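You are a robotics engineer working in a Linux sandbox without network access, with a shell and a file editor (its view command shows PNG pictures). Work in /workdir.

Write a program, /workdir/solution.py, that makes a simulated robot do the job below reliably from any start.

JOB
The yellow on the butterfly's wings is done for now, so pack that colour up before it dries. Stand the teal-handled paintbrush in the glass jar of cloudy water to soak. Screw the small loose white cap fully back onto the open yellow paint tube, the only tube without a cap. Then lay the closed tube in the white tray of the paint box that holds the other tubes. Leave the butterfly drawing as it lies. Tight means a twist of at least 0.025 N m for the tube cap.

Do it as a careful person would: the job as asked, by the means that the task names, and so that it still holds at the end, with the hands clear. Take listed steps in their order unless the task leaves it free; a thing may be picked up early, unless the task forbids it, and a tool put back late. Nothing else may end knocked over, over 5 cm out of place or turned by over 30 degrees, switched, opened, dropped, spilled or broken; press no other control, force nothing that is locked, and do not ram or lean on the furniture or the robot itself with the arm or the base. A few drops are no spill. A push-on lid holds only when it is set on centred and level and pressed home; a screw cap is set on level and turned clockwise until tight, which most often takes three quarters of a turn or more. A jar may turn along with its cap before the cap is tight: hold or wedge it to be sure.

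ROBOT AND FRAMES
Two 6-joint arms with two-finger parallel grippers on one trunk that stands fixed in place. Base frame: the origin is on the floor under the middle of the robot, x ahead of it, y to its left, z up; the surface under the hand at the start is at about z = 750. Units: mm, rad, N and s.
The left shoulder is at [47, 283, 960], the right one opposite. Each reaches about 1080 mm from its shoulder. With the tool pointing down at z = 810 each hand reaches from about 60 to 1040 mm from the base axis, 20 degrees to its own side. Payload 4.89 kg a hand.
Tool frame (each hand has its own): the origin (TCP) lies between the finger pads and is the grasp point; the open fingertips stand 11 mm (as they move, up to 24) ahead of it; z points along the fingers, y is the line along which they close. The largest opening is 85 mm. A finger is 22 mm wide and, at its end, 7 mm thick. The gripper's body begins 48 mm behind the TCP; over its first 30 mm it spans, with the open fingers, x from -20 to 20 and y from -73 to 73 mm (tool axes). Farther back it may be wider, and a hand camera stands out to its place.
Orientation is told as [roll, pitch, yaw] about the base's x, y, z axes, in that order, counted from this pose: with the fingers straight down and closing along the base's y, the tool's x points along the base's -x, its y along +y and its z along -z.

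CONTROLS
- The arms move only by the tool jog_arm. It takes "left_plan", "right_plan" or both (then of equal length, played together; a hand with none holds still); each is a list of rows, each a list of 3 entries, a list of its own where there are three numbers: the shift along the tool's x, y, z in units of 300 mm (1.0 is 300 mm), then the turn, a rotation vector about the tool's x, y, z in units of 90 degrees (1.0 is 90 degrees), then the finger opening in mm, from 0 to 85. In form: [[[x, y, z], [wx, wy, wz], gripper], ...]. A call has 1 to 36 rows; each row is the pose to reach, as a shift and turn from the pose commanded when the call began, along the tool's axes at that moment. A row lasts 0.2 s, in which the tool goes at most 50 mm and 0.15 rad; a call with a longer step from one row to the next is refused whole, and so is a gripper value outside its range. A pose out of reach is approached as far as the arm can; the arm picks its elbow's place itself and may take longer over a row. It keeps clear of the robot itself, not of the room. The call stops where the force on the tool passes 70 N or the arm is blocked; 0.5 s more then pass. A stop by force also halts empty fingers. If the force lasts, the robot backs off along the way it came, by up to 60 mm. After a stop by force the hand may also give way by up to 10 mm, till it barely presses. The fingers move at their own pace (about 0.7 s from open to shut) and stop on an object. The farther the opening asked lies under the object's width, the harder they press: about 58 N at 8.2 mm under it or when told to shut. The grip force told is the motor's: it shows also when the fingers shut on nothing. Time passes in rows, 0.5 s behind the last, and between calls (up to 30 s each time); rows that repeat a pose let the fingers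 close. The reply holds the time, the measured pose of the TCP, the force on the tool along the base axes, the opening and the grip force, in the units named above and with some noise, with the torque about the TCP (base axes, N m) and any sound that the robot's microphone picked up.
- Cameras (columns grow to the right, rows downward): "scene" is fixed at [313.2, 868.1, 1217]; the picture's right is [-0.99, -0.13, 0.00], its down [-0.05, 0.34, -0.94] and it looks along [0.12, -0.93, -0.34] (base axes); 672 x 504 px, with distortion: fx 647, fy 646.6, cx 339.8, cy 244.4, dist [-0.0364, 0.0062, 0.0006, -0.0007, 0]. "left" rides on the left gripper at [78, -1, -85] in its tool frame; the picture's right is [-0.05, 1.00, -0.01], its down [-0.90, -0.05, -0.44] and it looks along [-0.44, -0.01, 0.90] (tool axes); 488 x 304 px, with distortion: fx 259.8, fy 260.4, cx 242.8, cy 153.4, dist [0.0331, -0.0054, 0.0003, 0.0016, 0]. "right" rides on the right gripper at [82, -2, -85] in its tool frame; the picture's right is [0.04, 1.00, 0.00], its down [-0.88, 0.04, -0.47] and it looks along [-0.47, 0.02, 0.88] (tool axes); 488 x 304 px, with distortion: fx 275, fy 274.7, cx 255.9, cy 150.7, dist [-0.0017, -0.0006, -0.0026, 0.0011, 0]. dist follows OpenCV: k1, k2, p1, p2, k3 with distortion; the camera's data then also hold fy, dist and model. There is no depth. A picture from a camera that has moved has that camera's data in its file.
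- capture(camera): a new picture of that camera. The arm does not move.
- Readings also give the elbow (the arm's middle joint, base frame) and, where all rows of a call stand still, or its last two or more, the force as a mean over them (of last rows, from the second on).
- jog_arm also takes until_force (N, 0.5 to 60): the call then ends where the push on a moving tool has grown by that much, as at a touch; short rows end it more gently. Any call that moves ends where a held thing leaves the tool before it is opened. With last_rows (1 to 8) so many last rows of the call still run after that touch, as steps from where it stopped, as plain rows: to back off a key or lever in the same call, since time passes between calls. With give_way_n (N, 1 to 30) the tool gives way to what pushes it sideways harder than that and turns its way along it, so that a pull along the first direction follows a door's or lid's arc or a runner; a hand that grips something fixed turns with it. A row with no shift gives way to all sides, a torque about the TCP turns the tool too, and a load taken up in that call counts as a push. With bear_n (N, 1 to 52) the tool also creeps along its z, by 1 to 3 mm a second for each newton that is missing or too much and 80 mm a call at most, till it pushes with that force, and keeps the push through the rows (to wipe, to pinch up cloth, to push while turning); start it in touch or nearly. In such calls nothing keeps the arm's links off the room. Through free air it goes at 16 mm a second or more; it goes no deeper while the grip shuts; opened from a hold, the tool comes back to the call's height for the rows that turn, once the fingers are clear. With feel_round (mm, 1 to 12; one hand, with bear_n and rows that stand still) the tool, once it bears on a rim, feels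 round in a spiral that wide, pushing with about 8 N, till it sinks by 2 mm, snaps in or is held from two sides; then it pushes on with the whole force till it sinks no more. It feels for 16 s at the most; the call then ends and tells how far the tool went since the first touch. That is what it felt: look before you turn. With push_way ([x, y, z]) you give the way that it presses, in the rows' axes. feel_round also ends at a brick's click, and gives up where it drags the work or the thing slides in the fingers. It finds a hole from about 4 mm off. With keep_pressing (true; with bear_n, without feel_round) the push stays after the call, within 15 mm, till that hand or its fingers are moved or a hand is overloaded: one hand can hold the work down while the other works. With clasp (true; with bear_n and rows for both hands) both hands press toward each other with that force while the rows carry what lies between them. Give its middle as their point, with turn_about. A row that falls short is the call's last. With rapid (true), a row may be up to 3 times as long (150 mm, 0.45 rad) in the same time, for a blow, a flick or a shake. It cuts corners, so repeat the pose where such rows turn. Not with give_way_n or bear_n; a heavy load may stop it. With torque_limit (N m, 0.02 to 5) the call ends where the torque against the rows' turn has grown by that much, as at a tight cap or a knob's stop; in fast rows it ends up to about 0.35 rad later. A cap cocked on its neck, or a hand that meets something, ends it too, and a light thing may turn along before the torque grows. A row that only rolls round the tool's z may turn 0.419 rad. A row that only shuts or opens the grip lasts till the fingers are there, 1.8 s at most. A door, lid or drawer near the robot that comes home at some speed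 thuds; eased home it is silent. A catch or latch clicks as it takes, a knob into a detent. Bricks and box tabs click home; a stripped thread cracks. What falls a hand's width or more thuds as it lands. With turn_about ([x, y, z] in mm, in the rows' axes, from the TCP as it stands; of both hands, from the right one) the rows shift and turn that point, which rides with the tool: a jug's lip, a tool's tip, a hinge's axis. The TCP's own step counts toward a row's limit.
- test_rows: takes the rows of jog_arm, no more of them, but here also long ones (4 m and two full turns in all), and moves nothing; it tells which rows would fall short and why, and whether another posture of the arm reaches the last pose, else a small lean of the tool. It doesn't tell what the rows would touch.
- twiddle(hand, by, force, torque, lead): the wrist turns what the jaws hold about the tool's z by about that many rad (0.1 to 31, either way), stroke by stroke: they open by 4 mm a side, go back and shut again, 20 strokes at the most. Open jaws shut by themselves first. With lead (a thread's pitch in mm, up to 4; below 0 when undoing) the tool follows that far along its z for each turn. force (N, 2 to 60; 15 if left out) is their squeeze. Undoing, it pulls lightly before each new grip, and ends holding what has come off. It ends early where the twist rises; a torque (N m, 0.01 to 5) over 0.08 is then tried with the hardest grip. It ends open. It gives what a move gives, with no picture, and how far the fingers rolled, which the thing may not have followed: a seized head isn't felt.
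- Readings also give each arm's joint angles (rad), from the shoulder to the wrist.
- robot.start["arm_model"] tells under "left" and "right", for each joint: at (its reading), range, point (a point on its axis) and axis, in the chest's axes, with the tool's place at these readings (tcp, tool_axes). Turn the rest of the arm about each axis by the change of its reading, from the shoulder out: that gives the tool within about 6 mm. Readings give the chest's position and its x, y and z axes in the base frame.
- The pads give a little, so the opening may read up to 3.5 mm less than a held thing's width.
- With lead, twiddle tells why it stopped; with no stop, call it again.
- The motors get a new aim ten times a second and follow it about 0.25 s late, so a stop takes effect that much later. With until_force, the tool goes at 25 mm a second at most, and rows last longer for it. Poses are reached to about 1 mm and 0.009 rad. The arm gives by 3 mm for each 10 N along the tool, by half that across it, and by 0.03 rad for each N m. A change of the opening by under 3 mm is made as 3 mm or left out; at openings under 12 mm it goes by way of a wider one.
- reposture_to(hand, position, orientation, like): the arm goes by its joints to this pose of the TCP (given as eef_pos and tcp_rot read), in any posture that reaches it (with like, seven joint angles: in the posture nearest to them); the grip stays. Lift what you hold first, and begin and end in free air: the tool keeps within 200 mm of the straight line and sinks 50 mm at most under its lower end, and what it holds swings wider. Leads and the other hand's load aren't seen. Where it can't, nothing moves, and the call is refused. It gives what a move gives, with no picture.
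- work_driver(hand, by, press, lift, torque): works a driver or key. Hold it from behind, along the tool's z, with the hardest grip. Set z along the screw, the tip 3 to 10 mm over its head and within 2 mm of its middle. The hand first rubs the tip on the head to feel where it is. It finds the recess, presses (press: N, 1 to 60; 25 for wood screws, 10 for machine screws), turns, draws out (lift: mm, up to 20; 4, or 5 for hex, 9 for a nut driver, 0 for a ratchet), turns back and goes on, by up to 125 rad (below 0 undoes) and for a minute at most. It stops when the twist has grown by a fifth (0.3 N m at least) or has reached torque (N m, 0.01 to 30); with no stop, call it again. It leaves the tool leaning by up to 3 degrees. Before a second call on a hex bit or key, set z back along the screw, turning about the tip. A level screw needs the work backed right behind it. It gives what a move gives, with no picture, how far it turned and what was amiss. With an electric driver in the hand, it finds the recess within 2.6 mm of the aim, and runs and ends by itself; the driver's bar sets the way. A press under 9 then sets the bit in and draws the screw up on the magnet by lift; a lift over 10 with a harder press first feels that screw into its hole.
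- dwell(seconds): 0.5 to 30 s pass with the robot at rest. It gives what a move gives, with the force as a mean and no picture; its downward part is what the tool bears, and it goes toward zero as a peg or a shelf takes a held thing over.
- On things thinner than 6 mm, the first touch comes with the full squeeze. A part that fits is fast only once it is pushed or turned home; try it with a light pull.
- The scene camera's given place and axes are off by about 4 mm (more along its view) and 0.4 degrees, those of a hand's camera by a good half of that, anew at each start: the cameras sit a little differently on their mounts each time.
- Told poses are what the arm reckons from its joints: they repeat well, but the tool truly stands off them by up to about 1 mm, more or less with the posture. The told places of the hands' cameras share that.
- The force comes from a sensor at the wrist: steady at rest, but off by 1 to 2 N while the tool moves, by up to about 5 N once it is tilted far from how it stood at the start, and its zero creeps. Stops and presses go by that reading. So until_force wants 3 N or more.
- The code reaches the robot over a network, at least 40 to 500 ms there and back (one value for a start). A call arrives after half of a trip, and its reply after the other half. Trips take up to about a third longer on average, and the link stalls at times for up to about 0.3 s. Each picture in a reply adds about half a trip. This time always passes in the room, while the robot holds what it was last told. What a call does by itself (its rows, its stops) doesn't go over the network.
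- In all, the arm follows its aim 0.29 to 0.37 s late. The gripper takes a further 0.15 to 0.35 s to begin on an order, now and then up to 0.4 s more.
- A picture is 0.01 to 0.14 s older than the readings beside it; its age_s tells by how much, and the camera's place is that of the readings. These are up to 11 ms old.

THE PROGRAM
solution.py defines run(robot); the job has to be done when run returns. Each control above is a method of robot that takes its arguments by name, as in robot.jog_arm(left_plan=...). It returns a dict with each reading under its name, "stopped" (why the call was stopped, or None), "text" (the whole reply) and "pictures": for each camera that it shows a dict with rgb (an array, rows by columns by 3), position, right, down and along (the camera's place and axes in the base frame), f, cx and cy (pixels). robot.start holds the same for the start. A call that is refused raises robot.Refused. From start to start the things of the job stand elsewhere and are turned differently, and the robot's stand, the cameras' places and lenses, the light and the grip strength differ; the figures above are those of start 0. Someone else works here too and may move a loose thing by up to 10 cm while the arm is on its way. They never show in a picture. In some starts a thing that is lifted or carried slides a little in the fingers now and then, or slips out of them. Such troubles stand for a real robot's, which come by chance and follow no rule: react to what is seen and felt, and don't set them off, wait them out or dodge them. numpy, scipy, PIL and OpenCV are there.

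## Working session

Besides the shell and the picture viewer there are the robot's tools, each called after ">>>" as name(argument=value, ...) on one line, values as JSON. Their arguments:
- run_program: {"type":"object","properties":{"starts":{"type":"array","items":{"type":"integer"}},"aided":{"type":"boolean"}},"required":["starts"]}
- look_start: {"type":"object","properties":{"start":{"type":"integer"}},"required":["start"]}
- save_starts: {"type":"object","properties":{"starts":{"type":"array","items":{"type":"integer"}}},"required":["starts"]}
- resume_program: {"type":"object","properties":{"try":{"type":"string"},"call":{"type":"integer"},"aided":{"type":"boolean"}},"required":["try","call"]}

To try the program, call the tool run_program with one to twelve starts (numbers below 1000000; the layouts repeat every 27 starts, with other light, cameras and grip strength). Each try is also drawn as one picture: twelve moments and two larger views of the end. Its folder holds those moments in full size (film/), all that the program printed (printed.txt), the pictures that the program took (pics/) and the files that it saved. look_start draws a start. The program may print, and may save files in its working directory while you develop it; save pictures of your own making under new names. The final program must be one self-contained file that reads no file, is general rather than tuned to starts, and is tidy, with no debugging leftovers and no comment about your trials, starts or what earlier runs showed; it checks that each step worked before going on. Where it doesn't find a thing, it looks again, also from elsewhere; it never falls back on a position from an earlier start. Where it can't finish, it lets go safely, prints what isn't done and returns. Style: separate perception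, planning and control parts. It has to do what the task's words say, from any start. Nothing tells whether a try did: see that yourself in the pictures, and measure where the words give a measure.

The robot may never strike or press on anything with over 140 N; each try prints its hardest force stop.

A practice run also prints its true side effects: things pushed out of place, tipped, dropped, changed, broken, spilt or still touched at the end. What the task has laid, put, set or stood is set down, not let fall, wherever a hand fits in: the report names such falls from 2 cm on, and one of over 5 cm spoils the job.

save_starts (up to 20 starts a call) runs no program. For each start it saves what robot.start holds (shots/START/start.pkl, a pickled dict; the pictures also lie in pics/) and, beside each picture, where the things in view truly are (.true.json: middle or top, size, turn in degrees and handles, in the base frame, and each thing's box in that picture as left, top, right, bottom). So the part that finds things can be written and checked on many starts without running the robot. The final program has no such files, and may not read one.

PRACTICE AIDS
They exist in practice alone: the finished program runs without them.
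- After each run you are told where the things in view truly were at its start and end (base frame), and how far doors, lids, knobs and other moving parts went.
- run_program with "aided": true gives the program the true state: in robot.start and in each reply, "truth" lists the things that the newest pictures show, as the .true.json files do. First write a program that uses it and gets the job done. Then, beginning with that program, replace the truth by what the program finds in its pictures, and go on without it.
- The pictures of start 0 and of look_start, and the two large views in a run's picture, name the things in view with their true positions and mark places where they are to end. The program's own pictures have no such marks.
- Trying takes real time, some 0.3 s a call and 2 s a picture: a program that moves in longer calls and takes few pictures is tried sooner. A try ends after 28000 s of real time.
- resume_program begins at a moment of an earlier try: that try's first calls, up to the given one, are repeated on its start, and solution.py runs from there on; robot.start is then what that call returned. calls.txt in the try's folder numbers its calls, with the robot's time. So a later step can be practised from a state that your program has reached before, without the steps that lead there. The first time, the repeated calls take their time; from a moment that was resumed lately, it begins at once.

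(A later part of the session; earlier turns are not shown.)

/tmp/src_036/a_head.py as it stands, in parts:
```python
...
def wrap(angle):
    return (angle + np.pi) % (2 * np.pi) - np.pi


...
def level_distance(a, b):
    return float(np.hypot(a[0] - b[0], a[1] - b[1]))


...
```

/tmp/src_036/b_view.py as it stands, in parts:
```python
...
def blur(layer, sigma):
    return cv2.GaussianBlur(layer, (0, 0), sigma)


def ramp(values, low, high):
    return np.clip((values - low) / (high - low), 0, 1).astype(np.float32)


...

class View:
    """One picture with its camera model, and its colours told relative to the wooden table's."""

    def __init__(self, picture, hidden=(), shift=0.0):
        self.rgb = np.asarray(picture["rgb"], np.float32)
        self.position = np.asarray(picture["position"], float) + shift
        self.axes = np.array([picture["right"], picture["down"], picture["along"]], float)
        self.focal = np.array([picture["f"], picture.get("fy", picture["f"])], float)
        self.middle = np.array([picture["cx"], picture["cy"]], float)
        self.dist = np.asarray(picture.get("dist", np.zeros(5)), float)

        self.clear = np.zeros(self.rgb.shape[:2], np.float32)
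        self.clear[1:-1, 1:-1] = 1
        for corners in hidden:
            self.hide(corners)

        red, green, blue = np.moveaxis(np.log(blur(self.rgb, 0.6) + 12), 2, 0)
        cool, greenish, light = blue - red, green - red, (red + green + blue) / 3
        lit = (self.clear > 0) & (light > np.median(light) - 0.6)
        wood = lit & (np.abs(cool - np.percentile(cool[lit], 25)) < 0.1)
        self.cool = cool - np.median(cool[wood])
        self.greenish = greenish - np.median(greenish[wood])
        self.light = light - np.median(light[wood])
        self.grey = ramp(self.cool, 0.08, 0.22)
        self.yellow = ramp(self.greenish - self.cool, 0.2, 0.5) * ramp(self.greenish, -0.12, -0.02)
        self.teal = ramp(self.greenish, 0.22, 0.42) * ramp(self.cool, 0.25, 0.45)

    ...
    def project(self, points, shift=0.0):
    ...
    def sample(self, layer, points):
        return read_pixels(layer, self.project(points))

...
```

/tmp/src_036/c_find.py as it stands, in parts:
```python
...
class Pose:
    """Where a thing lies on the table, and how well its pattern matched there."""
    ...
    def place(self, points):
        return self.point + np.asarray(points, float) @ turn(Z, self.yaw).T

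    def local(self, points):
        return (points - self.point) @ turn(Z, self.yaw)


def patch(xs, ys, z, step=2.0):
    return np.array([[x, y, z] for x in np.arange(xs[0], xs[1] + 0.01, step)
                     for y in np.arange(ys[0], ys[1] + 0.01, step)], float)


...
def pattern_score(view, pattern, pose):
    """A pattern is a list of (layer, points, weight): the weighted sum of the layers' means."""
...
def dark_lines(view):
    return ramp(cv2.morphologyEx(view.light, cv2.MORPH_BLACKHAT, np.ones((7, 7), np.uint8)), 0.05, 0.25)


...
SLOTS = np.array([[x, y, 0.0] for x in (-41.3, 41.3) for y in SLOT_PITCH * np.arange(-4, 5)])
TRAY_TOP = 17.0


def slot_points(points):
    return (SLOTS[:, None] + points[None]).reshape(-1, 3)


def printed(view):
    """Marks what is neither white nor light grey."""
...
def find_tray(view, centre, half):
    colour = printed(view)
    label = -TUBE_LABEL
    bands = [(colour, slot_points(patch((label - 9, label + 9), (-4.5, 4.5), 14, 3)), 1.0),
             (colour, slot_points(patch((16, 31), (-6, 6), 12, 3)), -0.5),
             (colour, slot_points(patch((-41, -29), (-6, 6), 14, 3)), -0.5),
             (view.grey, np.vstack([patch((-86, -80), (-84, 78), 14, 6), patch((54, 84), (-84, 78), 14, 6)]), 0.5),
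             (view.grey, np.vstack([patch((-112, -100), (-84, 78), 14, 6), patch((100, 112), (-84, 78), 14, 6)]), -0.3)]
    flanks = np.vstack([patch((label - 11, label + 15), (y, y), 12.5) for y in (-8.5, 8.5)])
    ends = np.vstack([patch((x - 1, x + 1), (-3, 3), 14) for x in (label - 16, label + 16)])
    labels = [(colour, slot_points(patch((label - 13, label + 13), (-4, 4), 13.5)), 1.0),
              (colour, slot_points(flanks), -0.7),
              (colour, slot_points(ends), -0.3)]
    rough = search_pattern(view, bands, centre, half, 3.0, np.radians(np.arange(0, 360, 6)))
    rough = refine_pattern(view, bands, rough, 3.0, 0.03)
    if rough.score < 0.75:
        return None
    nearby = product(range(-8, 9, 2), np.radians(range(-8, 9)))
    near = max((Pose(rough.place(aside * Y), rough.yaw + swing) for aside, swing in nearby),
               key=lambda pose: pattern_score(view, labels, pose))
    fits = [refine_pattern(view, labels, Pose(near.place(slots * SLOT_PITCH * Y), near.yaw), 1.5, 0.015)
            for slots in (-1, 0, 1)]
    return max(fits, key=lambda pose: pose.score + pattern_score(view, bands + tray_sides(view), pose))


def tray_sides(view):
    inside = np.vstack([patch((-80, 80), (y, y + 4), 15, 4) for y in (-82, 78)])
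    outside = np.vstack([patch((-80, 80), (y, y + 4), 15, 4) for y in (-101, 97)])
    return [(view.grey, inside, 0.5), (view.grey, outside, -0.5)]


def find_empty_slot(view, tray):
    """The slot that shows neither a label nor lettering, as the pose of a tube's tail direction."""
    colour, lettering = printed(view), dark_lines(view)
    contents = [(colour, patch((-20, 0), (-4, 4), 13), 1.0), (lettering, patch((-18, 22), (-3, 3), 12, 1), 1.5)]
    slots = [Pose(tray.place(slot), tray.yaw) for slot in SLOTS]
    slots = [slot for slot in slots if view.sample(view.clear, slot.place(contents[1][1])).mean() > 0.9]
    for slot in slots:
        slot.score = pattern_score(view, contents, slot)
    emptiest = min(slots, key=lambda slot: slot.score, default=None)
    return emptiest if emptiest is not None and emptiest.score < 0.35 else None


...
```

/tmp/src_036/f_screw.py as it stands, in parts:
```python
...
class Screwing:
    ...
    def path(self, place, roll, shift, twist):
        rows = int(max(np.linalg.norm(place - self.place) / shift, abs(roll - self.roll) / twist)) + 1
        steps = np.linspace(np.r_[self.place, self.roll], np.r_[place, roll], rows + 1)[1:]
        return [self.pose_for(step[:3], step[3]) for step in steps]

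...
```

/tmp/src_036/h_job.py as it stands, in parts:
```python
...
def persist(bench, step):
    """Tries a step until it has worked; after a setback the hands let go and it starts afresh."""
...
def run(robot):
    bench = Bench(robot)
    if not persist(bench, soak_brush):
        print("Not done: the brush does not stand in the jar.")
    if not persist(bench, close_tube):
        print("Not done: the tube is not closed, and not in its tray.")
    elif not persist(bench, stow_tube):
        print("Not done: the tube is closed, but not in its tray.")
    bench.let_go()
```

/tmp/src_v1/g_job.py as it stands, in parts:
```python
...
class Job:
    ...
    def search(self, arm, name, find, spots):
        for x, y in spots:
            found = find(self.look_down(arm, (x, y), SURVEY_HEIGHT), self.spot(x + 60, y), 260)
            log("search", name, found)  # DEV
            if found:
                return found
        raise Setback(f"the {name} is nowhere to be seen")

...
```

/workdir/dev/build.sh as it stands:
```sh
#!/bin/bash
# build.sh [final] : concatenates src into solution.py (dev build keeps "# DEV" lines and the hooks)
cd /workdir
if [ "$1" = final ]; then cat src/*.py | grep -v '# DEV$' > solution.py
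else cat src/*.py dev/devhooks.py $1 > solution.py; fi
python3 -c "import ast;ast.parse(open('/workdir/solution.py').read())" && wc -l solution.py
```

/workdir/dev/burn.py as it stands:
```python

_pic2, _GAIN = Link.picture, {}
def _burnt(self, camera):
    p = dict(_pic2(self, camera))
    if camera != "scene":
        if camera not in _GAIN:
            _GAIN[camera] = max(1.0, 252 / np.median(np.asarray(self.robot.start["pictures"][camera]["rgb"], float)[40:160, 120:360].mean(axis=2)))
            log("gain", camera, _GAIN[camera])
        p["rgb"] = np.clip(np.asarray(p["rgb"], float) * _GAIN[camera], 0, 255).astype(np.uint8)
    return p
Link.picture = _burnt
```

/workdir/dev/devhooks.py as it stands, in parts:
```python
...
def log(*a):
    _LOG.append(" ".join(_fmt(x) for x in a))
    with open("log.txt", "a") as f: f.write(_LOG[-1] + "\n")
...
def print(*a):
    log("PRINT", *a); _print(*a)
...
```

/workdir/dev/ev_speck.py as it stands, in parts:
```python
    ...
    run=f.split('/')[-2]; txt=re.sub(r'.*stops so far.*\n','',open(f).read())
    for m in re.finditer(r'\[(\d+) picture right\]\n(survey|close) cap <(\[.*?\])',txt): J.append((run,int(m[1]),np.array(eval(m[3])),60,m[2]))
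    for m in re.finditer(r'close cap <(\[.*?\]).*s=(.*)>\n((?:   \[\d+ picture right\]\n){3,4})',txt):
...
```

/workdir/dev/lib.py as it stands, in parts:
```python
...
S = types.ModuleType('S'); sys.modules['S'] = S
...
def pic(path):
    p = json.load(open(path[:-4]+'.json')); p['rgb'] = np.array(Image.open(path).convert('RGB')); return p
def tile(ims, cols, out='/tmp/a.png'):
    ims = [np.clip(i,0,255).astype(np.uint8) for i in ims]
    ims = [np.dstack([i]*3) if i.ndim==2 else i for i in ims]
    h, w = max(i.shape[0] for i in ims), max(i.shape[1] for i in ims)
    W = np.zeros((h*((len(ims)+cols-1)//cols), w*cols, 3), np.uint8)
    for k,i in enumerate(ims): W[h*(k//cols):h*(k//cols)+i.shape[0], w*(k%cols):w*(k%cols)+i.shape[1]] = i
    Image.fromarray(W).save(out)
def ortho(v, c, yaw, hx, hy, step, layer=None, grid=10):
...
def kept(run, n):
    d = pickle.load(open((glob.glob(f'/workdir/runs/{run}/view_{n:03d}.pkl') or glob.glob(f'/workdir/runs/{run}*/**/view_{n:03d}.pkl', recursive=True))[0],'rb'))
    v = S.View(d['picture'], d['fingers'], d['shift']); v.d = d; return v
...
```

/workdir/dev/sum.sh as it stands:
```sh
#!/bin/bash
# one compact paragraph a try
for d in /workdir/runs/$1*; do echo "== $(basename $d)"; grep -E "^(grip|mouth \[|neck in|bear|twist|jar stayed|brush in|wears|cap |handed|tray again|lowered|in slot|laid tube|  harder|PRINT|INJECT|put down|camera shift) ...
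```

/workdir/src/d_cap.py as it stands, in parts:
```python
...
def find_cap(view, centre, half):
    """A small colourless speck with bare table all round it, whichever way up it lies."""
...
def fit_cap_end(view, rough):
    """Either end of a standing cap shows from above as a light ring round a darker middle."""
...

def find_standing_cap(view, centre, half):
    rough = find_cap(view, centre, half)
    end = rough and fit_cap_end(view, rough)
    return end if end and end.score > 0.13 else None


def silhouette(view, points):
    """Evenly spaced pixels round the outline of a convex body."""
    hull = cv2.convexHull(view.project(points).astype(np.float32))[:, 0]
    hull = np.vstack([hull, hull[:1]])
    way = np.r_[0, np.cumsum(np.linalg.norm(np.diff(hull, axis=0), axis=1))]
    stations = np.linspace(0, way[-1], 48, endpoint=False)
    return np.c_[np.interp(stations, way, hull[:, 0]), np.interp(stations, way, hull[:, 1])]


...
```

View /tmp/a.png

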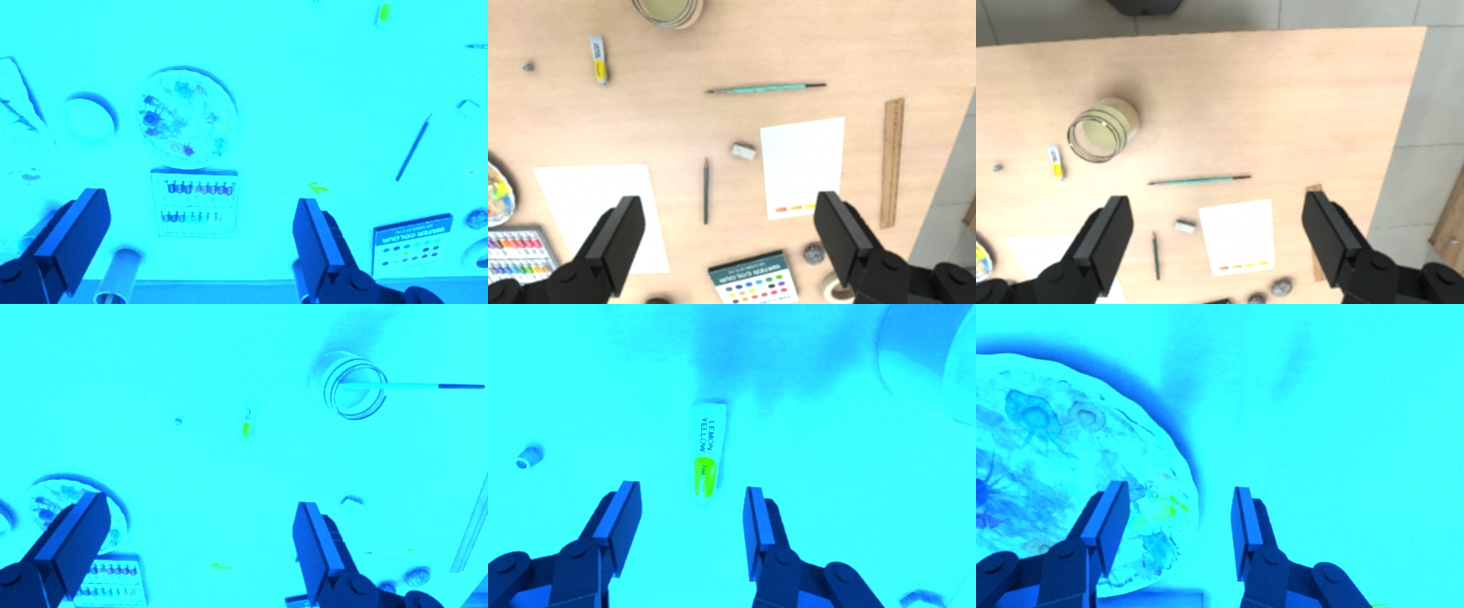

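```bash
cd /workdir && rm -rf /tmp/src_042 && cp -r src /tmp/src_042 && python - <<'E'
p='src/b_view.py'; s=open(p).read()
s=s.replace('''class View:
''','''def wood_pixels(colours, among):
    """Marks the table's wood in a picture of log colours, as the common warm tint of what is well lit."""
    cool, light = colours[..., 2] - colours[..., 0], colours.mean(axis=2)
    lit = among & (light > np.median(light) - 0.6)
    return lit & (np.abs(cool - np.percentile(cool[lit], 25)) < 0.1)


def unclipped(colours, among):
    """Estimates the red and green that overexposed wood has lost from its blue, which clips last."""
    red, green, blue = np.moveaxis(colours, 2, 0)
    clipped = np.moveaxis(colours, 2, 0) > np.log(251 + 12)
    sound = among & ~clipped.any(axis=0) & (red > np.log(170))
    if sound.sum() < 200:
        return colours
    wood = wood_pixels(colours, sound)
    red_lead, green_lead = np.median((red - green)[wood]), max(np.median((green - blue)[wood]), 0.05)
    green = np.where(clipped[0] & clipped[1] & ~clipped[2], np.maximum(green, blue + green_lead), green)
    red = np.where(clipped[0], np.maximum(red, np.minimum(green, blue + green_lead) + red_lead * ramp(green - blue, 0, green_lead)), red)
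    return np.dstack([red, green, blue]).astype(np.float32)


class View:
''')
old=s[s.index("        red, green, blue = np.moveaxis(np.log(blur(self.rgb, 0.6) + 12), 2, 0)"):s.index("        self.cool = cool - np.median")]
s=s.replace(old,'''        colours = unclipped(np.log(blur(self.rgb, 0.6) + 12), self.clear > 0)
        red, green, blue = np.moveaxis(colours, 2, 0)
        cool, greenish, light = blue - red, green - red, (red + green + blue) / 3
        wood = wood_pixels(colours, self.clear > 0)
''')
open(p,'w').write(s)
E
cat > dev/ev_burn.py <<'E'
import sys; sys.path.insert(0,'/workdir/dev')
from lib import *; import re, collections
from multiprocessing import Pool
cv2.setNumThreads(1)
O = types.ModuleType('O'); sys.modules['O'] = O
exec(compile(''.join(open(f).read() for f in sorted(glob.glob('/tmp/src_042/*.py'))), 'old', 'exec'), O.__dict__); O.log=S.log
LEVELS=(255,285,320)
def job(a):
    run,n,side,kind,name,p=a
    d=kept(run,n).d
    fn={'cap':'find_cap' if side=='right' else 'find_standing_cap'}.get(name,'find_'+name)
    half=130 if name!='cap' else 60
    ref=getattr(O,fn)(O.View(d['picture'],d['fingers'],d['shift']),p,half)
    if ref is None: return None
    p0=pic(f'/workdir/runs/{run}/pics/000_{side}.png')['rgb'][:170].reshape(-1,3).astype(float); c=np.log(p0[:,2]+12)-np.log(p0[:,0]+12)
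    red=np.median(p0[c<np.percentile(c,40),0]); out=[]
    for level in LEVELS:
        q=dict(d['picture']); q['rgb']=np.clip(np.asarray(q['rgb'],float)*level/red,0,255)
        for M in (O,S):
            g=getattr(M,fn)(M.View(q,d['fingers'],d['shift']),p,half)
            tol=8 if kind=='survey' else (1.0 if name=='cap' and side=='left' else 3)
            out.append('miss' if g is None else 'ok' if S.level_distance(g.point,ref.point)<tol and (kind=='survey' or (abs(S.wrap(g.yaw-ref.yaw))<0.08 and getattr(g,'capped',0)==getattr(ref,'capped',0))) else 'off')
    return (name,side,kind=='survey'),out
J=[]
for f in sorted(glob.glob('/workdir/runs/03[34]*/log.txt')):
    run=f.split('/')[-2]; txt=open(f).read(); last=None
    for l in txt.split('\n'):
        m=re.search(r'\[(\d+) picture (left|right)',l)
        if m: last=(int(m[1]),m[2])
        m=re.match(r'(\w*) ?(cap|tube|jar|brush|tray) <(\[.*?\])',l)
        if m and last and m[1]!='laid': J.append((run,*last,m[1],m[2],np.array(eval(m[3])))); last=None
if __name__=='__main__':
    with Pool(2) as P: R=[r for r in P.map(job,J) if r]
    for k in sorted({r[0] for r in R}):
        A=np.array([r[1] for r in R if r[0]==k])
        print(k,len(A),' | '.join(f"{LEVELS[i//2]}{'on'[i%2]} m{(A[:,i]=='miss').sum()} o{(A[:,i]=='off').sum()}" for i in range(A.shape[1])))
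E
time python dev/ev_burn.py
```

```text
('brush', 'left', False) 28 255o m1 o1 | 255n m0 o0 | 285o m7 o0 | 285n m2 o0 | 320o m14 o0 | 320n m10 o0
('brush', 'left', True) 14 255o m2 o0 | 255n m0 o0 | 285o m6 o0 | 285n m4 o0 | 320o m10 o0 | 320n m7 o0
('cap', 'left', False) 45 255o m9 o0 | 255n m9 o0 | 285o m23 o0 | 285n m11 o1 | 320o m31 o0 | 320n m26 o1
('cap', 'right', False) 16 255o m1 o3 | 255n m0 o0 | 285o m11 o3 | 285n m2 o5 | 320o m12 o3 | 320n m5 o10
('cap', 'right', True) 16 255o m0 o0 | 255n m0 o0 | 285o m1 o0 | 285n m1 o2 | 320o m4 o0 | 320n m5 o2
('jar', 'left', False) 28 255o m1 o0 | 255n m0 o0 | 285o m9 o0 | 285n m1 o0 | 320o m14 o0 | 320n m7 o0
('jar', 'left', True) 14 255o m2 o0 | 255n m0 o0 | 285o m4 o0 | 285n m2 o0 | 320o m11 o0 | 320n m5 o0
('tray', 'right', False) 14 255o m0 o1 | 255n m0 o0 | 285o m3 o4 | 285n m2 o3 | 320o m5 o3 | 320n m3 o5
('tray', 'right', True) 14 255o m0 o0 | 255n m0 o0 | 285o m1 o2 | 285n m0 o0 | 320o m4 o3 | 320n m1 o2
('tube', 'right', False) 88 255o m2 o0 | 255n m0 o0 | 285o m28 o5 | 285n m2 o1 | 320o m58 o10 | 320n m7 o15
('tube', 'right', True) 29 255o m0 o0 | 255n m0 o0 | 285o m1 o0 | 285n m1 o0 | 320o m3 o2 | 320n m3 o2
real	6m37.089s
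user	12m36.094s
sys	0m7.537s
```

```bash
cd /workdir && cat > /tmp/lc.py <<'E'
import sys; sys.path.insert(0,'/workdir/dev')
from ev_burn import *
T=[]
for run,n,side,kind,name,p in J:
    if (name,side)!=('cap','left'): continue
    v0=kept(run,n); d=v0.d
    p0=pic(f'/workdir/runs/{run}/pics/000_{side}.png')['rgb'][:170].reshape(-1,3).astype(float); c=np.log(p0[:,2]+12)-np.log(p0[:,0]+12)
    red=np.median(p0[c<np.percentile(c,40),0])
    q=dict(d['picture']); q['rgb']=np.clip(np.asarray(q['rgb'],float)*int(sys.argv[1])/red,0,255); v=S.View(q,d['fingers'],d['shift'])
    if S.find_standing_cap(v,p,60): continue
    r0,r=S.find_cap(v0,p,60),S.find_cap(v,p,60); e0=S.fit_cap_end(v0,r0); e=S.fit_cap_end(v,r0)
    print(run,n,round(r0.score,2),r and round(r.score,2),round(e0.score,2),round(e.score,2),round(S.level_distance(e.point,e0.point),2))
    u=tuple(v.project(p+[0,0,7])); cut=lambda a: cv2.resize(cv2.getRectSubPix(a.astype(np.float32),(60,60),u),None,fx=2.3,fy=2.3)
    if len(T)<9: T.append(np.vstack([cut(v0.rgb),cut(v.rgb),np.dstack([cut(128+v.cool*300)]*3)]))
if T: tile(T,9)
E
python /tmp/lc.py 255
```

```text
033_start54 77 2.89 2.63 0.33 0.27 0.29
033_start56 78 2.9 2.66 0.34 0.2 0.01
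033_start60 83 2.86 2.74 0.23 0.23 0.19
033_start62 82 2.93 None 0.25 0.2 0.09
033_start65 77 2.92 None 0.32 0.09 0.0
033_start65 79 2.94 2.63 0.27 0.1 7.88
034_start56 81 2.93 2.73 0.31 0.17 0.03
034_start56 83 2.89 None 0.32 0.14 0.04
034_start60 85 2.86 2.77 0.25 0.28 0.24
```

View /tmp/a.png

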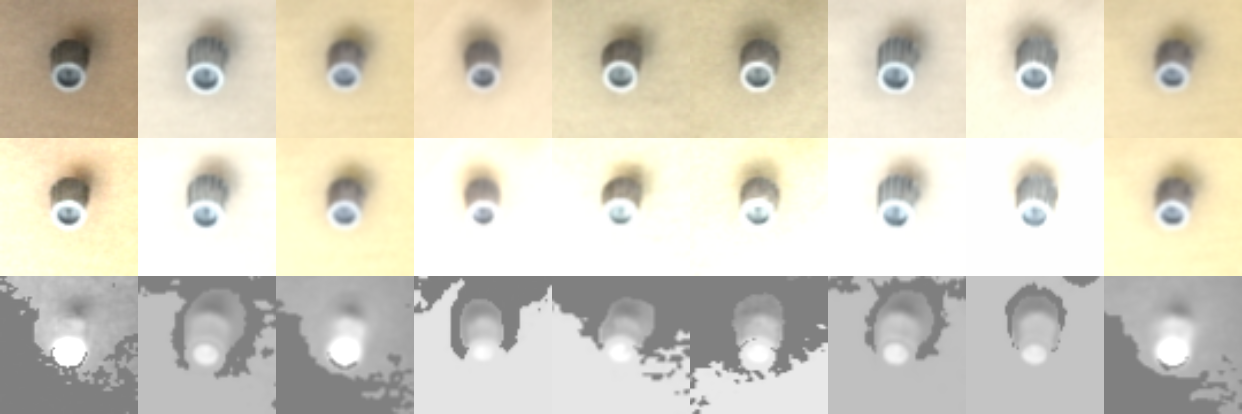

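```bash
cd /workdir && cp /tmp/src_042/b_view.py src/b_view.py && python - <<'E'
p='src/b_view.py'; s=open(p).read()
s=s.replace('''class View:
''','''def log_colours(rgb):
    """Red, green and blue on a log scale. Overexposed wood gets back the tint that it has just short of that."""
    def lead(difference, channel):
        bright = (rgb[..., channel] > 225) & ~clipped[channel]
        return max(float(np.median(difference[bright])), 0.02) if bright.mean() > 0.02 else 0.02

    red, green, blue = np.moveaxis(np.log(rgb + 12), 2, 0)
    clipped = np.moveaxis(rgb > 251, 2, 0)
    red_lead, green_lead = lead(red - green, 0), lead(green - blue, 1)
    green = np.where(clipped[0] & clipped[1] & ~clipped[2], np.maximum(green, blue + green_lead), green)
    wooden_red = np.minimum(green, blue + green_lead) + red_lead * ramp(green - blue, 0, green_lead)
    return np.where(clipped[0] & ~clipped[2], np.maximum(red, wooden_red), red), green, blue


class View:
''')
s=s.replace("red, green, blue = np.moveaxis(np.log(blur(self.rgb, 0.6) + 12), 2, 0)","red, green, blue = log_colours(blur(self.rgb, 0.6))")
open(p,'w').write(s)
p='src/d_cap.py'; s=open(p).read()
old=s[s.index("def find_standing_cap"):s.index("def silhouette")]
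print(old)
s=s.replace(old,'''def find_standing_cap(view, centre, half):
    for rough in (find_cap(view, centre, half), Pose(centre)):
        end = rough and fit_cap_end(view, rough)
        if end and end.score > 0.13:
            return end
    return None


''')
open(p,'w').write(s)
E
sed -i 's/^LEVELS=.*/LEVELS=(0,255,285)/; s|\*level/red,0,255)|*(level or red)/red,0,255)|' dev/ev_burn.py; timeout 570 python dev/ev_burn.py
```

```text
def find_standing_cap(view, centre, half):
    rough = find_cap(view, centre, half)
    end = rough and fit_cap_end(view, rough)
    return end if end and end.score > 0.13 else None



('brush', 'left', False) 28 0o m0 o0 | 0n m0 o0 | 255o m1 o1 | 255n m0 o0 | 285o m7 o0 | 285n m2 o1
('brush', 'left', True) 14 0o m0 o0 | 0n m0 o0 | 255o m2 o0 | 255n m1 o0 | 285o m6 o0 | 285n m2 o0
('cap', 'left', False) 45 0o m0 o0 | 0n m0 o0 | 255o m9 o0 | 255n m2 o0 | 285o m23 o0 | 285n m10 o2
('cap', 'right', False) 16 0o m0 o0 | 0n m0 o0 | 255o m1 o3 | 255n m0 o0 | 285o m11 o3 | 285n m1 o3
('cap', 'right', True) 16 0o m0 o0 | 0n m0 o0 | 255o m0 o0 | 255n m0 o0 | 285o m1 o0 | 285n m0 o1
('jar', 'left', False) 28 0o m0 o0 | 0n m0 o0 | 255o m1 o0 | 255n m0 o0 | 285o m9 o0 | 285n m0 o0
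('jar', 'left', True) 14 0o m0 o0 | 0n m0 o0 | 255o m2 o0 | 255n m0 o0 | 285o m4 o0 | 285n m1 o0
('tray', 'right', False) 14 0o m0 o0 | 0n m0 o0 | 255o m0 o1 | 255n m0 o0 | 285o m3 o4 | 285n m2 o5
('tray', 'right', True) 14 0o m0 o0 | 0n m0 o0 | 255o m0 o0 | 255n m0 o0 | 285o m1 o2 | 285n m0 o1
('tube', 'right', False) 88 0o m0 o0 | 0n m0 o0 | 255o m2 o0 | 255n m0 o0 | 285o m28 o5 | 285n m0 o1
('tube', 'right', True) 29 0o m0 o0 | 0n m0 o0 | 255o m0 o0 | 255n m0 o0 | 285o m1 o0 | 285n m1 o0
```

```bash
cd /workdir && python - <<'E'
p='src/h_job.py'; s=open(p).read()
s=s.replace('''    if not persist(bench, close_tube):
''','''    # The arms work low over the table only if they know where the jar stands.
    if "jar" not in bench.standing or not persist(bench, close_tube):
''')
open(p,'w').write(s)
E
dev/build.sh "dev/burn.py"
```

```text
1839 solution.py
```

>>> run_program(starts=[19,21], aided=true)

```text
start 19: the program ran to its end; ended at 1288 s after 666 calls; force stops 0; side effects: none; picture: runs/043_start19/film.png
truly, at the start (base frame, mm): teal paintbrush middle [522.0, 207.0, 756.0], turned -2.0 degrees; water jar middle [406.0, 249.0, 799.0], turned -89.0 degrees; lemon yellow paint tube middle [464.0, -41.0, 757.0], turned -93.0 degrees; moulded tube tray middle [856.0, -363.0, 760.0], turned -93.0 degrees; butterfly drawing middle [789.0, -127.0, 753.0], its own corners [[647.0, -14.0, 754.0], [635.0, -224.0, 754.0], [931.0, -241.0, 754.0], [943.0, -31.0, 754.0]], 100% lying open; eraser middle [579.0, 161.0, 758.0], turned -88.0 degrees; paint-stained palette middle [666.0, -359.0, 761.0], turned -84.0 degrees; tube cap middle [782.0, -304.0, 762.0], turned 87.0 degrees; tube cap middle [784.0, -287.0, 762.0], turned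 87.0 degrees; tube cap middle [781.0, -321.0, 762.0], turned 87.0 degrees; tube cap middle [780.0, -338.0, 762.0], turned 87.0 degrees; tube cap middle [779.0, -355.0, 762.0], turned 87.0 degrees; tube cap middle [779.0, -372.0, 762.0], turned 87.0 degrees; colour test sheet middle [695.0, 277.0, 753.0], its own corners [[586.0, 345.0, 754.0], [594.0, 198.0, 754.0], [804.0, 209.0, 754.0], [796.0, 357.0, 754.0]], 100% lying open; scarlet lake paint tube middle [818.0, -306.0, 762.0], turned 87.0 degrees; crimson lake paint tube middle [820.0, -289.0, 762.0], turned 87.0 degrees
truly, at the end (base frame, mm): teal paintbrush middle [522.0, 207.0, 756.0], turned -2.0 degrees; water jar middle [406.0, 249.0, 799.0], turned -89.0 degrees; lemon yellow paint tube middle [809.0, -435.0, 770.0], turned 87.0 degrees; moulded tube tray middle [856.0, -363.0, 760.0], turned -93.0 degrees; butterfly drawing middle [789.0, -127.0, 753.0], its own corners [[647.0, -14.0, 754.0], [635.0, -224.0, 754.0], [931.0, -241.0, 754.0], [943.0, -31.0, 754.0]], 100% lying open; paint-stained palette middle [666.0, -359.0, 761.0], turned -84.0 degrees; eraser middle [579.0, 161.0, 758.0], turned -88.0 degrees; colour test sheet middle [695.0, 277.0, 753.0], its own corners [[586.0, 345.0, 754.0], [594.0, 198.0, 754.0], [804.0, 209.0, 754.0], [796.0, 357.0, 754.0]], 100% lying open; mixing dish middle [695.0, -548.0, 763.0], turned -73.0 degrees; tube cap middle [773.0, -432.0, 774.0], turned 82.0 degrees; tube cap middle [776.0, -406.0, 762.0], turned 87.0 degrees; tube cap middle [777.0, -389.0, 762.0], turned 87.0 degrees; tube cap middle [776.0, -423.0, 762.0], turned 89.0 degrees; tube cap middle [779.0, -372.0, 762.0], turned 87.0 degrees; tube cap middle [779.0, -355.0, 762.0], turned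 87.0 degrees; tube cap middle [780.0, -338.0, 762.0], turned 87.0 degrees
Setback: the brush is nowhere to be seen.
Setback: the jar is nowhere to be seen.
Setback: the brush is nowhere to be seen.
Setback: the brush is nowhere to be seen.
Setback: the brush is nowhere to be seen.
Setback: the brush is nowhere to be seen.
Setback: the brush is nowhere to be seen.
Not done: the brush does not stand in the jar.
Setback: the cap is no longer where it was seen.
Setback: the cap is no longer where it was seen.
Setback: the cap is no longer where it was seen.
Setback: the neck or the cap's mouth does not show.
The cap is tight: it holds a twist of 0.116 N m.

start 21: the program ran to its end; ended at 574 s after 304 calls; force stops 0; side effects: none; picture: runs/043_start21/film.png
truly, at the start (base frame, mm): teal paintbrush middle [571.0, 255.0, 748.0], turned -2.0 degrees; water jar middle [479.0, 367.0, 791.0], turned -126.0 degrees; lemon yellow paint tube middle [512.0, 9.0, 750.0], turned -90.0 degrees; moulded tube tray middle [904.0, -315.0, 752.0], turned -93.0 degrees; butterfly drawing middle [838.0, -80.0, 745.0], its own corners [[696.0, 33.0, 746.0], [684.0, -176.0, 746.0], [980.0, -193.0, 746.0], [992.0, 16.0, 746.0]], 100% lying open; tube cap middle [518.0, -81.0, 751.0], turned -91.0 degrees; eraser middle [705.0, 200.0, 751.0], turned -89.0 degrees; colour test sheet middle [744.0, 325.0, 745.0], its own corners [[635.0, 393.0, 746.0], [643.0, 245.0, 746.0], [853.0, 257.0, 746.0], [845.0, 404.0, 746.0]], 100% lying open; paint-stained palette middle [702.0, -318.0, 754.0], turned -94.0 degrees; sketching pencil middle [768.0, 134.0, 749.0], turned -98.0 degrees
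truly, at the end (base frame, mm): teal paintbrush middle [477.0, 390.0, 833.0], turned 2.0 degrees; water jar middle [479.0, 367.0, 791.0], turned -126.0 degrees; lemon yellow paint tube middle [859.0, -387.0, 763.0], turned 87.0 degrees; moulded tube tray middle [905.0, -315.0, 752.0], turned -93.0 degrees; butterfly drawing middle [838.0, -80.0, 745.0], its own corners [[696.0, 33.0, 746.0], [684.0, -176.0, 746.0], [980.0, -193.0, 746.0], [992.0, 16.0, 746.0]], 100% lying open; mixing dish middle [667.0, -484.0, 756.0], turned -61.0 degrees; paint-stained palette middle [702.0, -317.0, 754.0], turned -94.0 degrees; colour test sheet middle [744.0, 325.0, 745.0], its own corners [[635.0, 393.0, 746.0], [643.0, 245.0, 746.0], [853.0, 257.0, 746.0], [845.0, 404.0, 746.0]], 100% lying open; eraser middle [705.0, 200.0, 751.0], turned -89.0 degrees
truly, parts that move: spray bottle trigger turns from 0 (shut) to 20 (open) degrees: -0 at the start, -0 to -0 on the way, -0 at the end
The cap is tight: it holds a twist of 0.083 N m.
```

```bash
cd /workdir && dev/build.sh final; dev/sum.sh 043 | grep -o "lowered.*"; grep -h -B6 "^lowered" runs/043_*/log.txt | cut -c1-170; cat > dev/ev_slot.py <<'E'
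import sys; sys.path.insert(0,'/workdir/dev')
from lib import *; import re
def trays(pat):
    for f in sorted(glob.glob(f'/workdir/runs/{pat}/log.txt')):
        run=f.split('/')[-2]; last=None
        for l in open(f):
            m=re.search(r'\[(\d+) picture right',l)
            if m: last=int(m[1])
            m=re.match(r'close tray <(\[.*?\]) (.*)d s',l)
            if m: yield run,last,S.Pose(np.array(eval(m[1])),np.radians(float(m[2]))); break
if __name__=='__main__':
    T=[]
    for run,n,t in list(trays('03[347]*'))+list(trays('04*')):
        v=kept(run,n); colour, lettering = S.printed(v), S.dark_lines(v)
        C=[(colour, S.patch((-20, 0), (-4, 4), 13), 1.0), (lettering, S.patch((-18, 22), (-3, 3), 12, 1), 1.5)]
        sc=np.array([[S.pattern_score(v,[c],S.Pose(t.place(s),t.yaw)) for c in C] for s in S.SLOTS]); o=np.argsort(sc.sum(1))[:2]
        print(run,[(int(i),sc[i].round(2).tolist()) for i in o])
        if run in('034_start56','037_start17','042_start1068','043_start19','043_start21'): T.append(ortho(v,t.point+[0,0,12],t.yaw-np.pi/2,92,92,0.6,grid=0))
    tile(T,5)
E
python dev/ev_slot.py
```

```text
1746 solution.py
lowered [-0.25, -0.17, 0.55] 15.50 6.20 [0.0, 0.1, 0.8] 0.00;laid tube s=0.63;in slot 5.10 2.47 -0.10;
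lowered [-0.77, 0.06, 0.25] 16.00 4.90 [0.1, -0.4, -0.8] 0.00;laid tube s=0.51;in slot 65.15 123.12 -1.00;harder 8.20 7.70 0.00;tube 7.7/0.0;harder 4.90 5.60 0.00;laid tube s=0.45;in slot 62.00 20.22 -1.00;harder 8.20 7.10 0.00;tube 7.1/0.0;harder 4.90 4.40 0.10;laid tube s=0.54;in slot 7.82 0.46 0.02;
  squeeze 14.75 16.10 3.30
   [649 t=1258.3] stopped in row 1 (right hand): the held thing left the tool; the commanded pose is now the measured one | w 22.30 15.20 f 0.10 4.30
  squeeze 14.30 15.50 7.00
grip tube 14.30 15.50 7.00 [-0.3, 0.0, 0.5]
   [653 picture right]
tray again <[857.2, -368.6, 753.0] 355.7d s=0.77> [1.98, 0.9, 0.0]
lowered [-0.25, -0.17, 0.55] 15.50 6.20 [0.0, 0.1, 0.8] 0.00
--
touch True 746.23 745.83
  squeeze 15.20 16.00 2.80
  squeeze 14.75 16.00 5.20
grip tube 14.75 16.00 5.20 [-0.3, 0.3, 0.0]
   [258 picture right]
tray again <[904.1, -322.4, 745.8] 356.9d s=0.68> [1.56, 0.74, 0.0]
lowered [-0.77, 0.06, 0.25] 16.00 4.90 [0.1, -0.4, -0.8] 0.00
033_start54 [(17, [0.0, 0.0]), (0, [0.0, 0.56])]
033_start56 [(17, [0.0, 0.0]), (0, [0.0, 0.55])]
033_start58 [(17, [0.0, 0.0]), (0, [0.0, 0.51])]
033_start59 [(17, [0.0, 0.0]), (0, [0.0, 0.54])]
033_start60 [(17, [0.0, 0.0]), (0, [0.0, 0.58])]
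033_start61 [(17, [0.0, 0.0]), (0, [0.0, 0.48])]
033_start62 [(17, [0.0, 0.0]), (0, [0.01, 0.51])]
033_start65 [(17, [0.0, 0.0]), (0, [0.0, 0.29])]
034_start56 [(17, [0.0, 0.0]), (0, [0.0, 0.49])]
034_start60 [(17, [0.0, 0.0]), (0, [0.0, 0.56])]
034_start61 [(17, [0.0, 0.0]), (0, [0.0, 0.49])]
034_start63 [(17, [0.0, 0.01]), (9, [0.01, 0.4])]
034_start64 [(17, [0.0, 0.0]), (0, [0.0, 0.51])]
034_start66 [(17, [0.0, 0.0]), (0, [0.0, 0.53])]
037_start17 [(17, [0.0, 0.0]), (0, [0.03, 0.53])]
042_start1029 [(17, [0.0, 0.03]), (0, [0.11, 0.36])]
042_start1040 [(17, [0.0, 0.0]), (0, [0.0, 0.61])]
042_start1062 [(17, [0.0, 0.0]), (0, [0.0, 0.55])]
042_start1068 [(17, [0.0, 0.0]), (0, [0.0, 0.58])]
043_start19 [(0, [0.0, 0.19]), (1, [0.09, 0.26])]
043_start21 [(0, [0.0, 0.24]), (1, [0.08, 0.18])]
```

View /tmp/a.png

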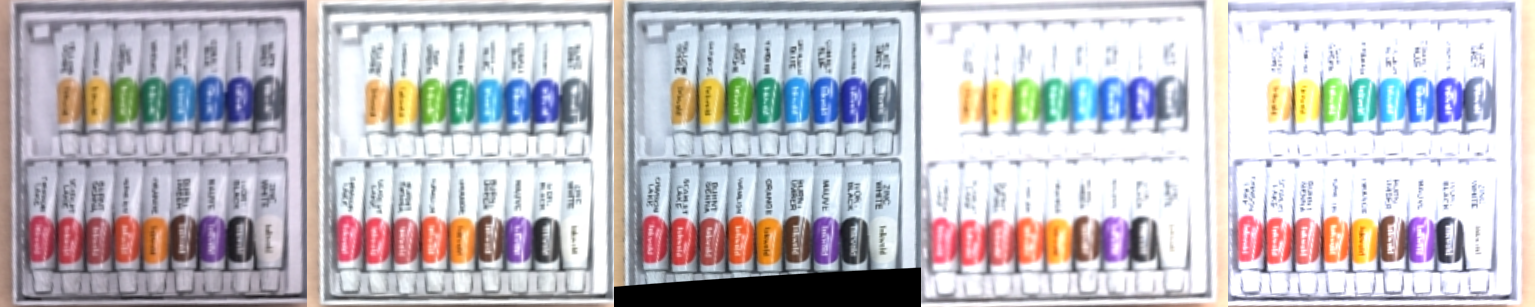

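```bash
cd /workdir && cat > /tmp/pr.py <<'E'
import sys; sys.path.insert(0,'/workdir/dev')
from ev_slot import *
T=[]
for run,n,t in trays('043*'):
    v=kept(run,n); white=(v.grey>0.9)&(v.clear>0)&(v.light>-0.3)
    P=t.place(S.SLOTS[17]+S.patch((-20,0),(-4,4),13))
    print(run,white.sum(),'white ref',np.median(v.cool[white]),np.median(v.greenish[white]),'slot',[float(v.sample(l,P).mean().round(2)) for l in (v.cool,v.greenish,v.light,v.grey,S.printed(v),S.dark_lines(v))])
    T+=[v.rgb,255*S.printed(v),255*v.grey]
tile(T,3)
E
python /tmp/pr.py
```

```text
043_start19 47903 white ref 0.21115589 0.01999998 slot [-0.1599999964237213, -0.10000000149011612, -0.09000000357627869, 0.23000000417232513, 0.5699999928474426, 0.30000001192092896]
043_start21 49305 white ref 0.21926403 0.01999998 slot [-0.10000000149011612, -0.05000000074505806, -0.05999999865889549, 0.3700000047683716, 0.49000000953674316, 0.23999999463558197]
```

View /tmp/a.png

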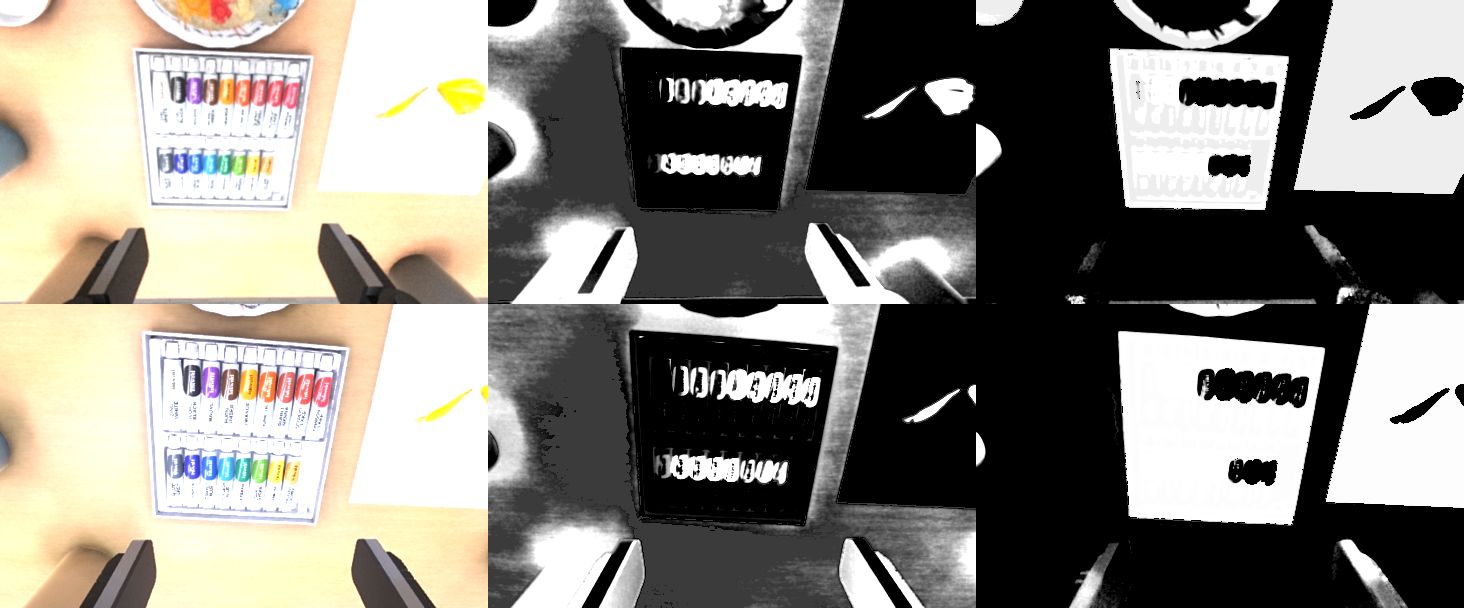

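```bash
cd /workdir && cat > /tmp/edge.py <<'E'
import sys; sys.path.insert(0,'/workdir/dev')
from ev_slot import *
E=[]
for run,n,t in list(trays('03[134]*'))+list(trays('042*')):
    v=kept(run,n); e=[]
    for s in (-1,1):
        ys=np.arange(80,104,0.5); g=np.array([v.sample(v.grey,t.place(S.patch((-80,80),(s*y,s*y),15,4))).mean() for y in ys]); e.append(ys[np.argmax(g<0.5)])
    E.append(e)
E=np.array(E); print(len(E),E.mean(0),E.min(0),E.max(0))
E
python /tmp/edge.py; grep -n "def tray_sides" -B12 -A5 src/c_find.py
```

```text
28 [94.21 85.36] [91.5 83. ] [97.  87.5]
285-    rough = search_pattern(view, bands, centre, half, 3.0, np.radians(np.arange(0, 360, 6)))
286-    rough = refine_pattern(view, bands, rough, 3.0, 0.03)
287-    if rough.score < 0.75:
288-        return None
289-    nearby = product(range(-8, 9, 2), np.radians(range(-8, 9)))
290-    near = max((Pose(rough.place(aside * Y), rough.yaw + swing) for aside, swing in nearby),
291-               key=lambda pose: pattern_score(view, labels, pose))
292-    fits = [refine_pattern(view, labels, Pose(near.place(slots * SLOT_PITCH * Y), near.yaw), 1.5, 0.015)
293-            for slots in (-1, 0, 1)]
294-    return max(fits, key=lambda pose: pose.score + pattern_score(view, bands + tray_sides(view), pose))
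295-
296-
297:def tray_sides(view):
298-    inside = np.vstack([patch((-80, 80), (y, y + 4), 15, 4) for y in (-82, 78)])
299-    outside = np.vstack([patch((-80, 80), (y, y + 4), 15, 4) for y in (-101, 97)])
300-    return [(view.grey, inside, 0.5), (view.grey, outside, -0.5)]
301-
302-
```

```bash
cd /workdir && python - <<'E'
p='src/c_find.py'; s=open(p).read()
old=s[s.index("def tray_sides(view):"):s.index("def find_empty_slot")]
s=s.replace(old,'''def tray_sides(view):
    """The pattern of the box's sides against the table; it keeps a fit from sliding between the labels."""
    def strips(outward):
        return np.vstack([patch((-80, 80), (y - 2, y + 2), 15) for y in TRAY_SIDES + outward * np.sign(TRAY_SIDES)])

    return [(view.grey, strips(-5), 0.7), (view.grey, strips(5), -0.7)]


''')
s=s.replace("TRAY_TOP = 17.0\n","TRAY_TOP = 17.0\nTRAY_SIDES = np.array([-94.0, 85.5])\n")
s=s.replace('''              (colour, slot_points(ends), -0.3)]
''','''              (colour, slot_points(ends), -0.3), *tray_sides(view)]
''')
s=s.replace("pattern_score(view, bands + tray_sides(view), pose))","pattern_score(view, bands, pose))")
open(p,'w').write(s)
E
cat > dev/ev_tray.py <<'E'
import sys; sys.path.insert(0,'/workdir/dev')
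from ev_slot import *
from multiprocessing import Pool
cv2.setNumThreads(1)
O = types.ModuleType('O'); sys.modules['O'] = O
exec(compile(''.join(open(f).read() for f in sorted(glob.glob('/tmp/src_042/*.py'))), 'old', 'exec'), O.__dict__); O.log=S.log
def job(a):
    run,n,t=a; d=kept(run,n).d
    v=O.View(d['picture'],d['fingers'],d['shift']); ref=O.find_tray(v,t.point,130); ref=O.find_empty_slot(v,ref)
    p0=pic(f'/workdir/runs/{run}/pics/000_right.png')['rgb'][:170].reshape(-1,3).astype(float); c=np.log(p0[:,2]+12)-np.log(p0[:,0]+12)
    red=np.median(p0[c<np.percentile(c,40),0]); out=[]
    for level in (red,255,285,320):
        q=dict(d['picture']); q['rgb']=np.clip(np.asarray(q['rgb'],float)*level/red,0,255); v=S.View(q,d['fingers'],d['shift'])
        g=S.find_tray(v,t.point,130); g=g and S.find_empty_slot(v,g)
        out.append([*ref.local(g.point)[:2],np.degrees(S.wrap(g.yaw-ref.yaw))] if g else [np.nan]*3)
    return out
if __name__=='__main__':
    J=list(trays('03[134]*'))+list(trays('042*'))+list(trays('037*'))
    with Pool(2) as P: R=np.abs(np.array(P.map(job,J)))
    for i,l in enumerate(('real',255,285,320)):
        print(l,len(R),'missed',np.isnan(R[:,i,0]).sum(),'across>3',(R[:,i,1]>3).sum(),'>20',(R[:,i,1]>20).sum(),'median',np.nanmedian(R[:,i],0),'max',np.nanmax(R[:,i],0))
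    for run,n,t in trays('043*'):
        v=kept(run,n); g=S.find_tray(v,t.point,130); print(run,g.point,S.find_empty_slot(v,g))
E
time timeout 560 python dev/ev_tray.py
```

```text
real 29 missed 0 across>3 0 >20 0 median [0.05 0.06 0.03] max [4.62 0.23 3.2 ]
255 29 missed 4 across>3 0 >20 0 median [0.08 0.15 0.07] max [1.81 0.56 2.05]
285 29 missed 9 across>3 0 >20 0 median [0.21 0.22 0.14] max [0.69 0.53 0.53]
320 29 missed 18 across>3 0 >20 0 median [0.26 0.2  0.17] max [2.27 0.82 1.77]
043_start19 [ 856.09 -357.97  753.  ] Pose(point=array([ 901.45, -292.6 ,  753.  ]), yaw=np.float64(6.222419500308101), score=0.0)
043_start21 [ 903.25 -311.8   745.8 ] Pose(point=array([ 948.46, -246.33,  745.8 ]), yaw=np.float64(6.224632931654346), score=0.0)
real	0m37.357s
user	1m6.848s
sys	0m0.343s
```

```bash
cd /workdir && cat > /tmp/tm.py <<'E'
import sys; sys.path.insert(0,'/workdir/dev')
from ev_tray import *
T=[]
for a in list(trays('03[134]*'))+list(trays('042*'))+list(trays('037*')):
    o=np.array(job(a)); run,n,t=a
    if abs(o[0,0])>1:
        v=kept(run,n); g=S.find_tray(v,t.point,130); print(run,o[0],'old',t.point,np.degrees(t.yaw),'new',g.point,np.degrees(g.yaw))
    if np.isnan(o[1,0]):
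        d=kept(run,n).d
        p0=pic(f'/workdir/runs/{run}/pics/000_right.png')['rgb'][:170].reshape(-1,3).astype(float); c=np.log(p0[:,2]+12)-np.log(p0[:,0]+12)
        red=np.median(p0[c<np.percentile(c,40),0]); q=dict(d['picture']); q['rgb']=np.clip(np.asarray(q['rgb'],float)*255/red,0,255); v=S.View(q,d['fingers'],d['shift'])
        print(run,red,S.find_tray(v,t.point,130),O.find_tray(O.View(q,d['fingers'],d['shift']),t.point,130))
        T.append(cv2.resize(np.vstack([v.rgb,np.dstack([255*S.printed(v)]*3),np.dstack([255*v.grey]*3)]),None,fx=.65,fy=.65,interpolation=cv2.INTER_AREA))
tile(T,4)
E
python /tmp/tm.py
```

```text
031_start41 181.0 None None
034_start61 [-1.87  0.09  2.06] old [ 833.4 -366.1  750.2] 354.1 new [ 833.43 -366.19  750.2 ] 354.01013986657557
042_start1029 [-4.62  0.23  3.2 ] old [ 908.3 -200.9  756.5] 0.8 new [ 907.93 -202.88  756.5 ] 3.7770872630861687
042_start1029 216.0 None None
042_start1040 164.0 None None
042_start1062 139.0 None None
```

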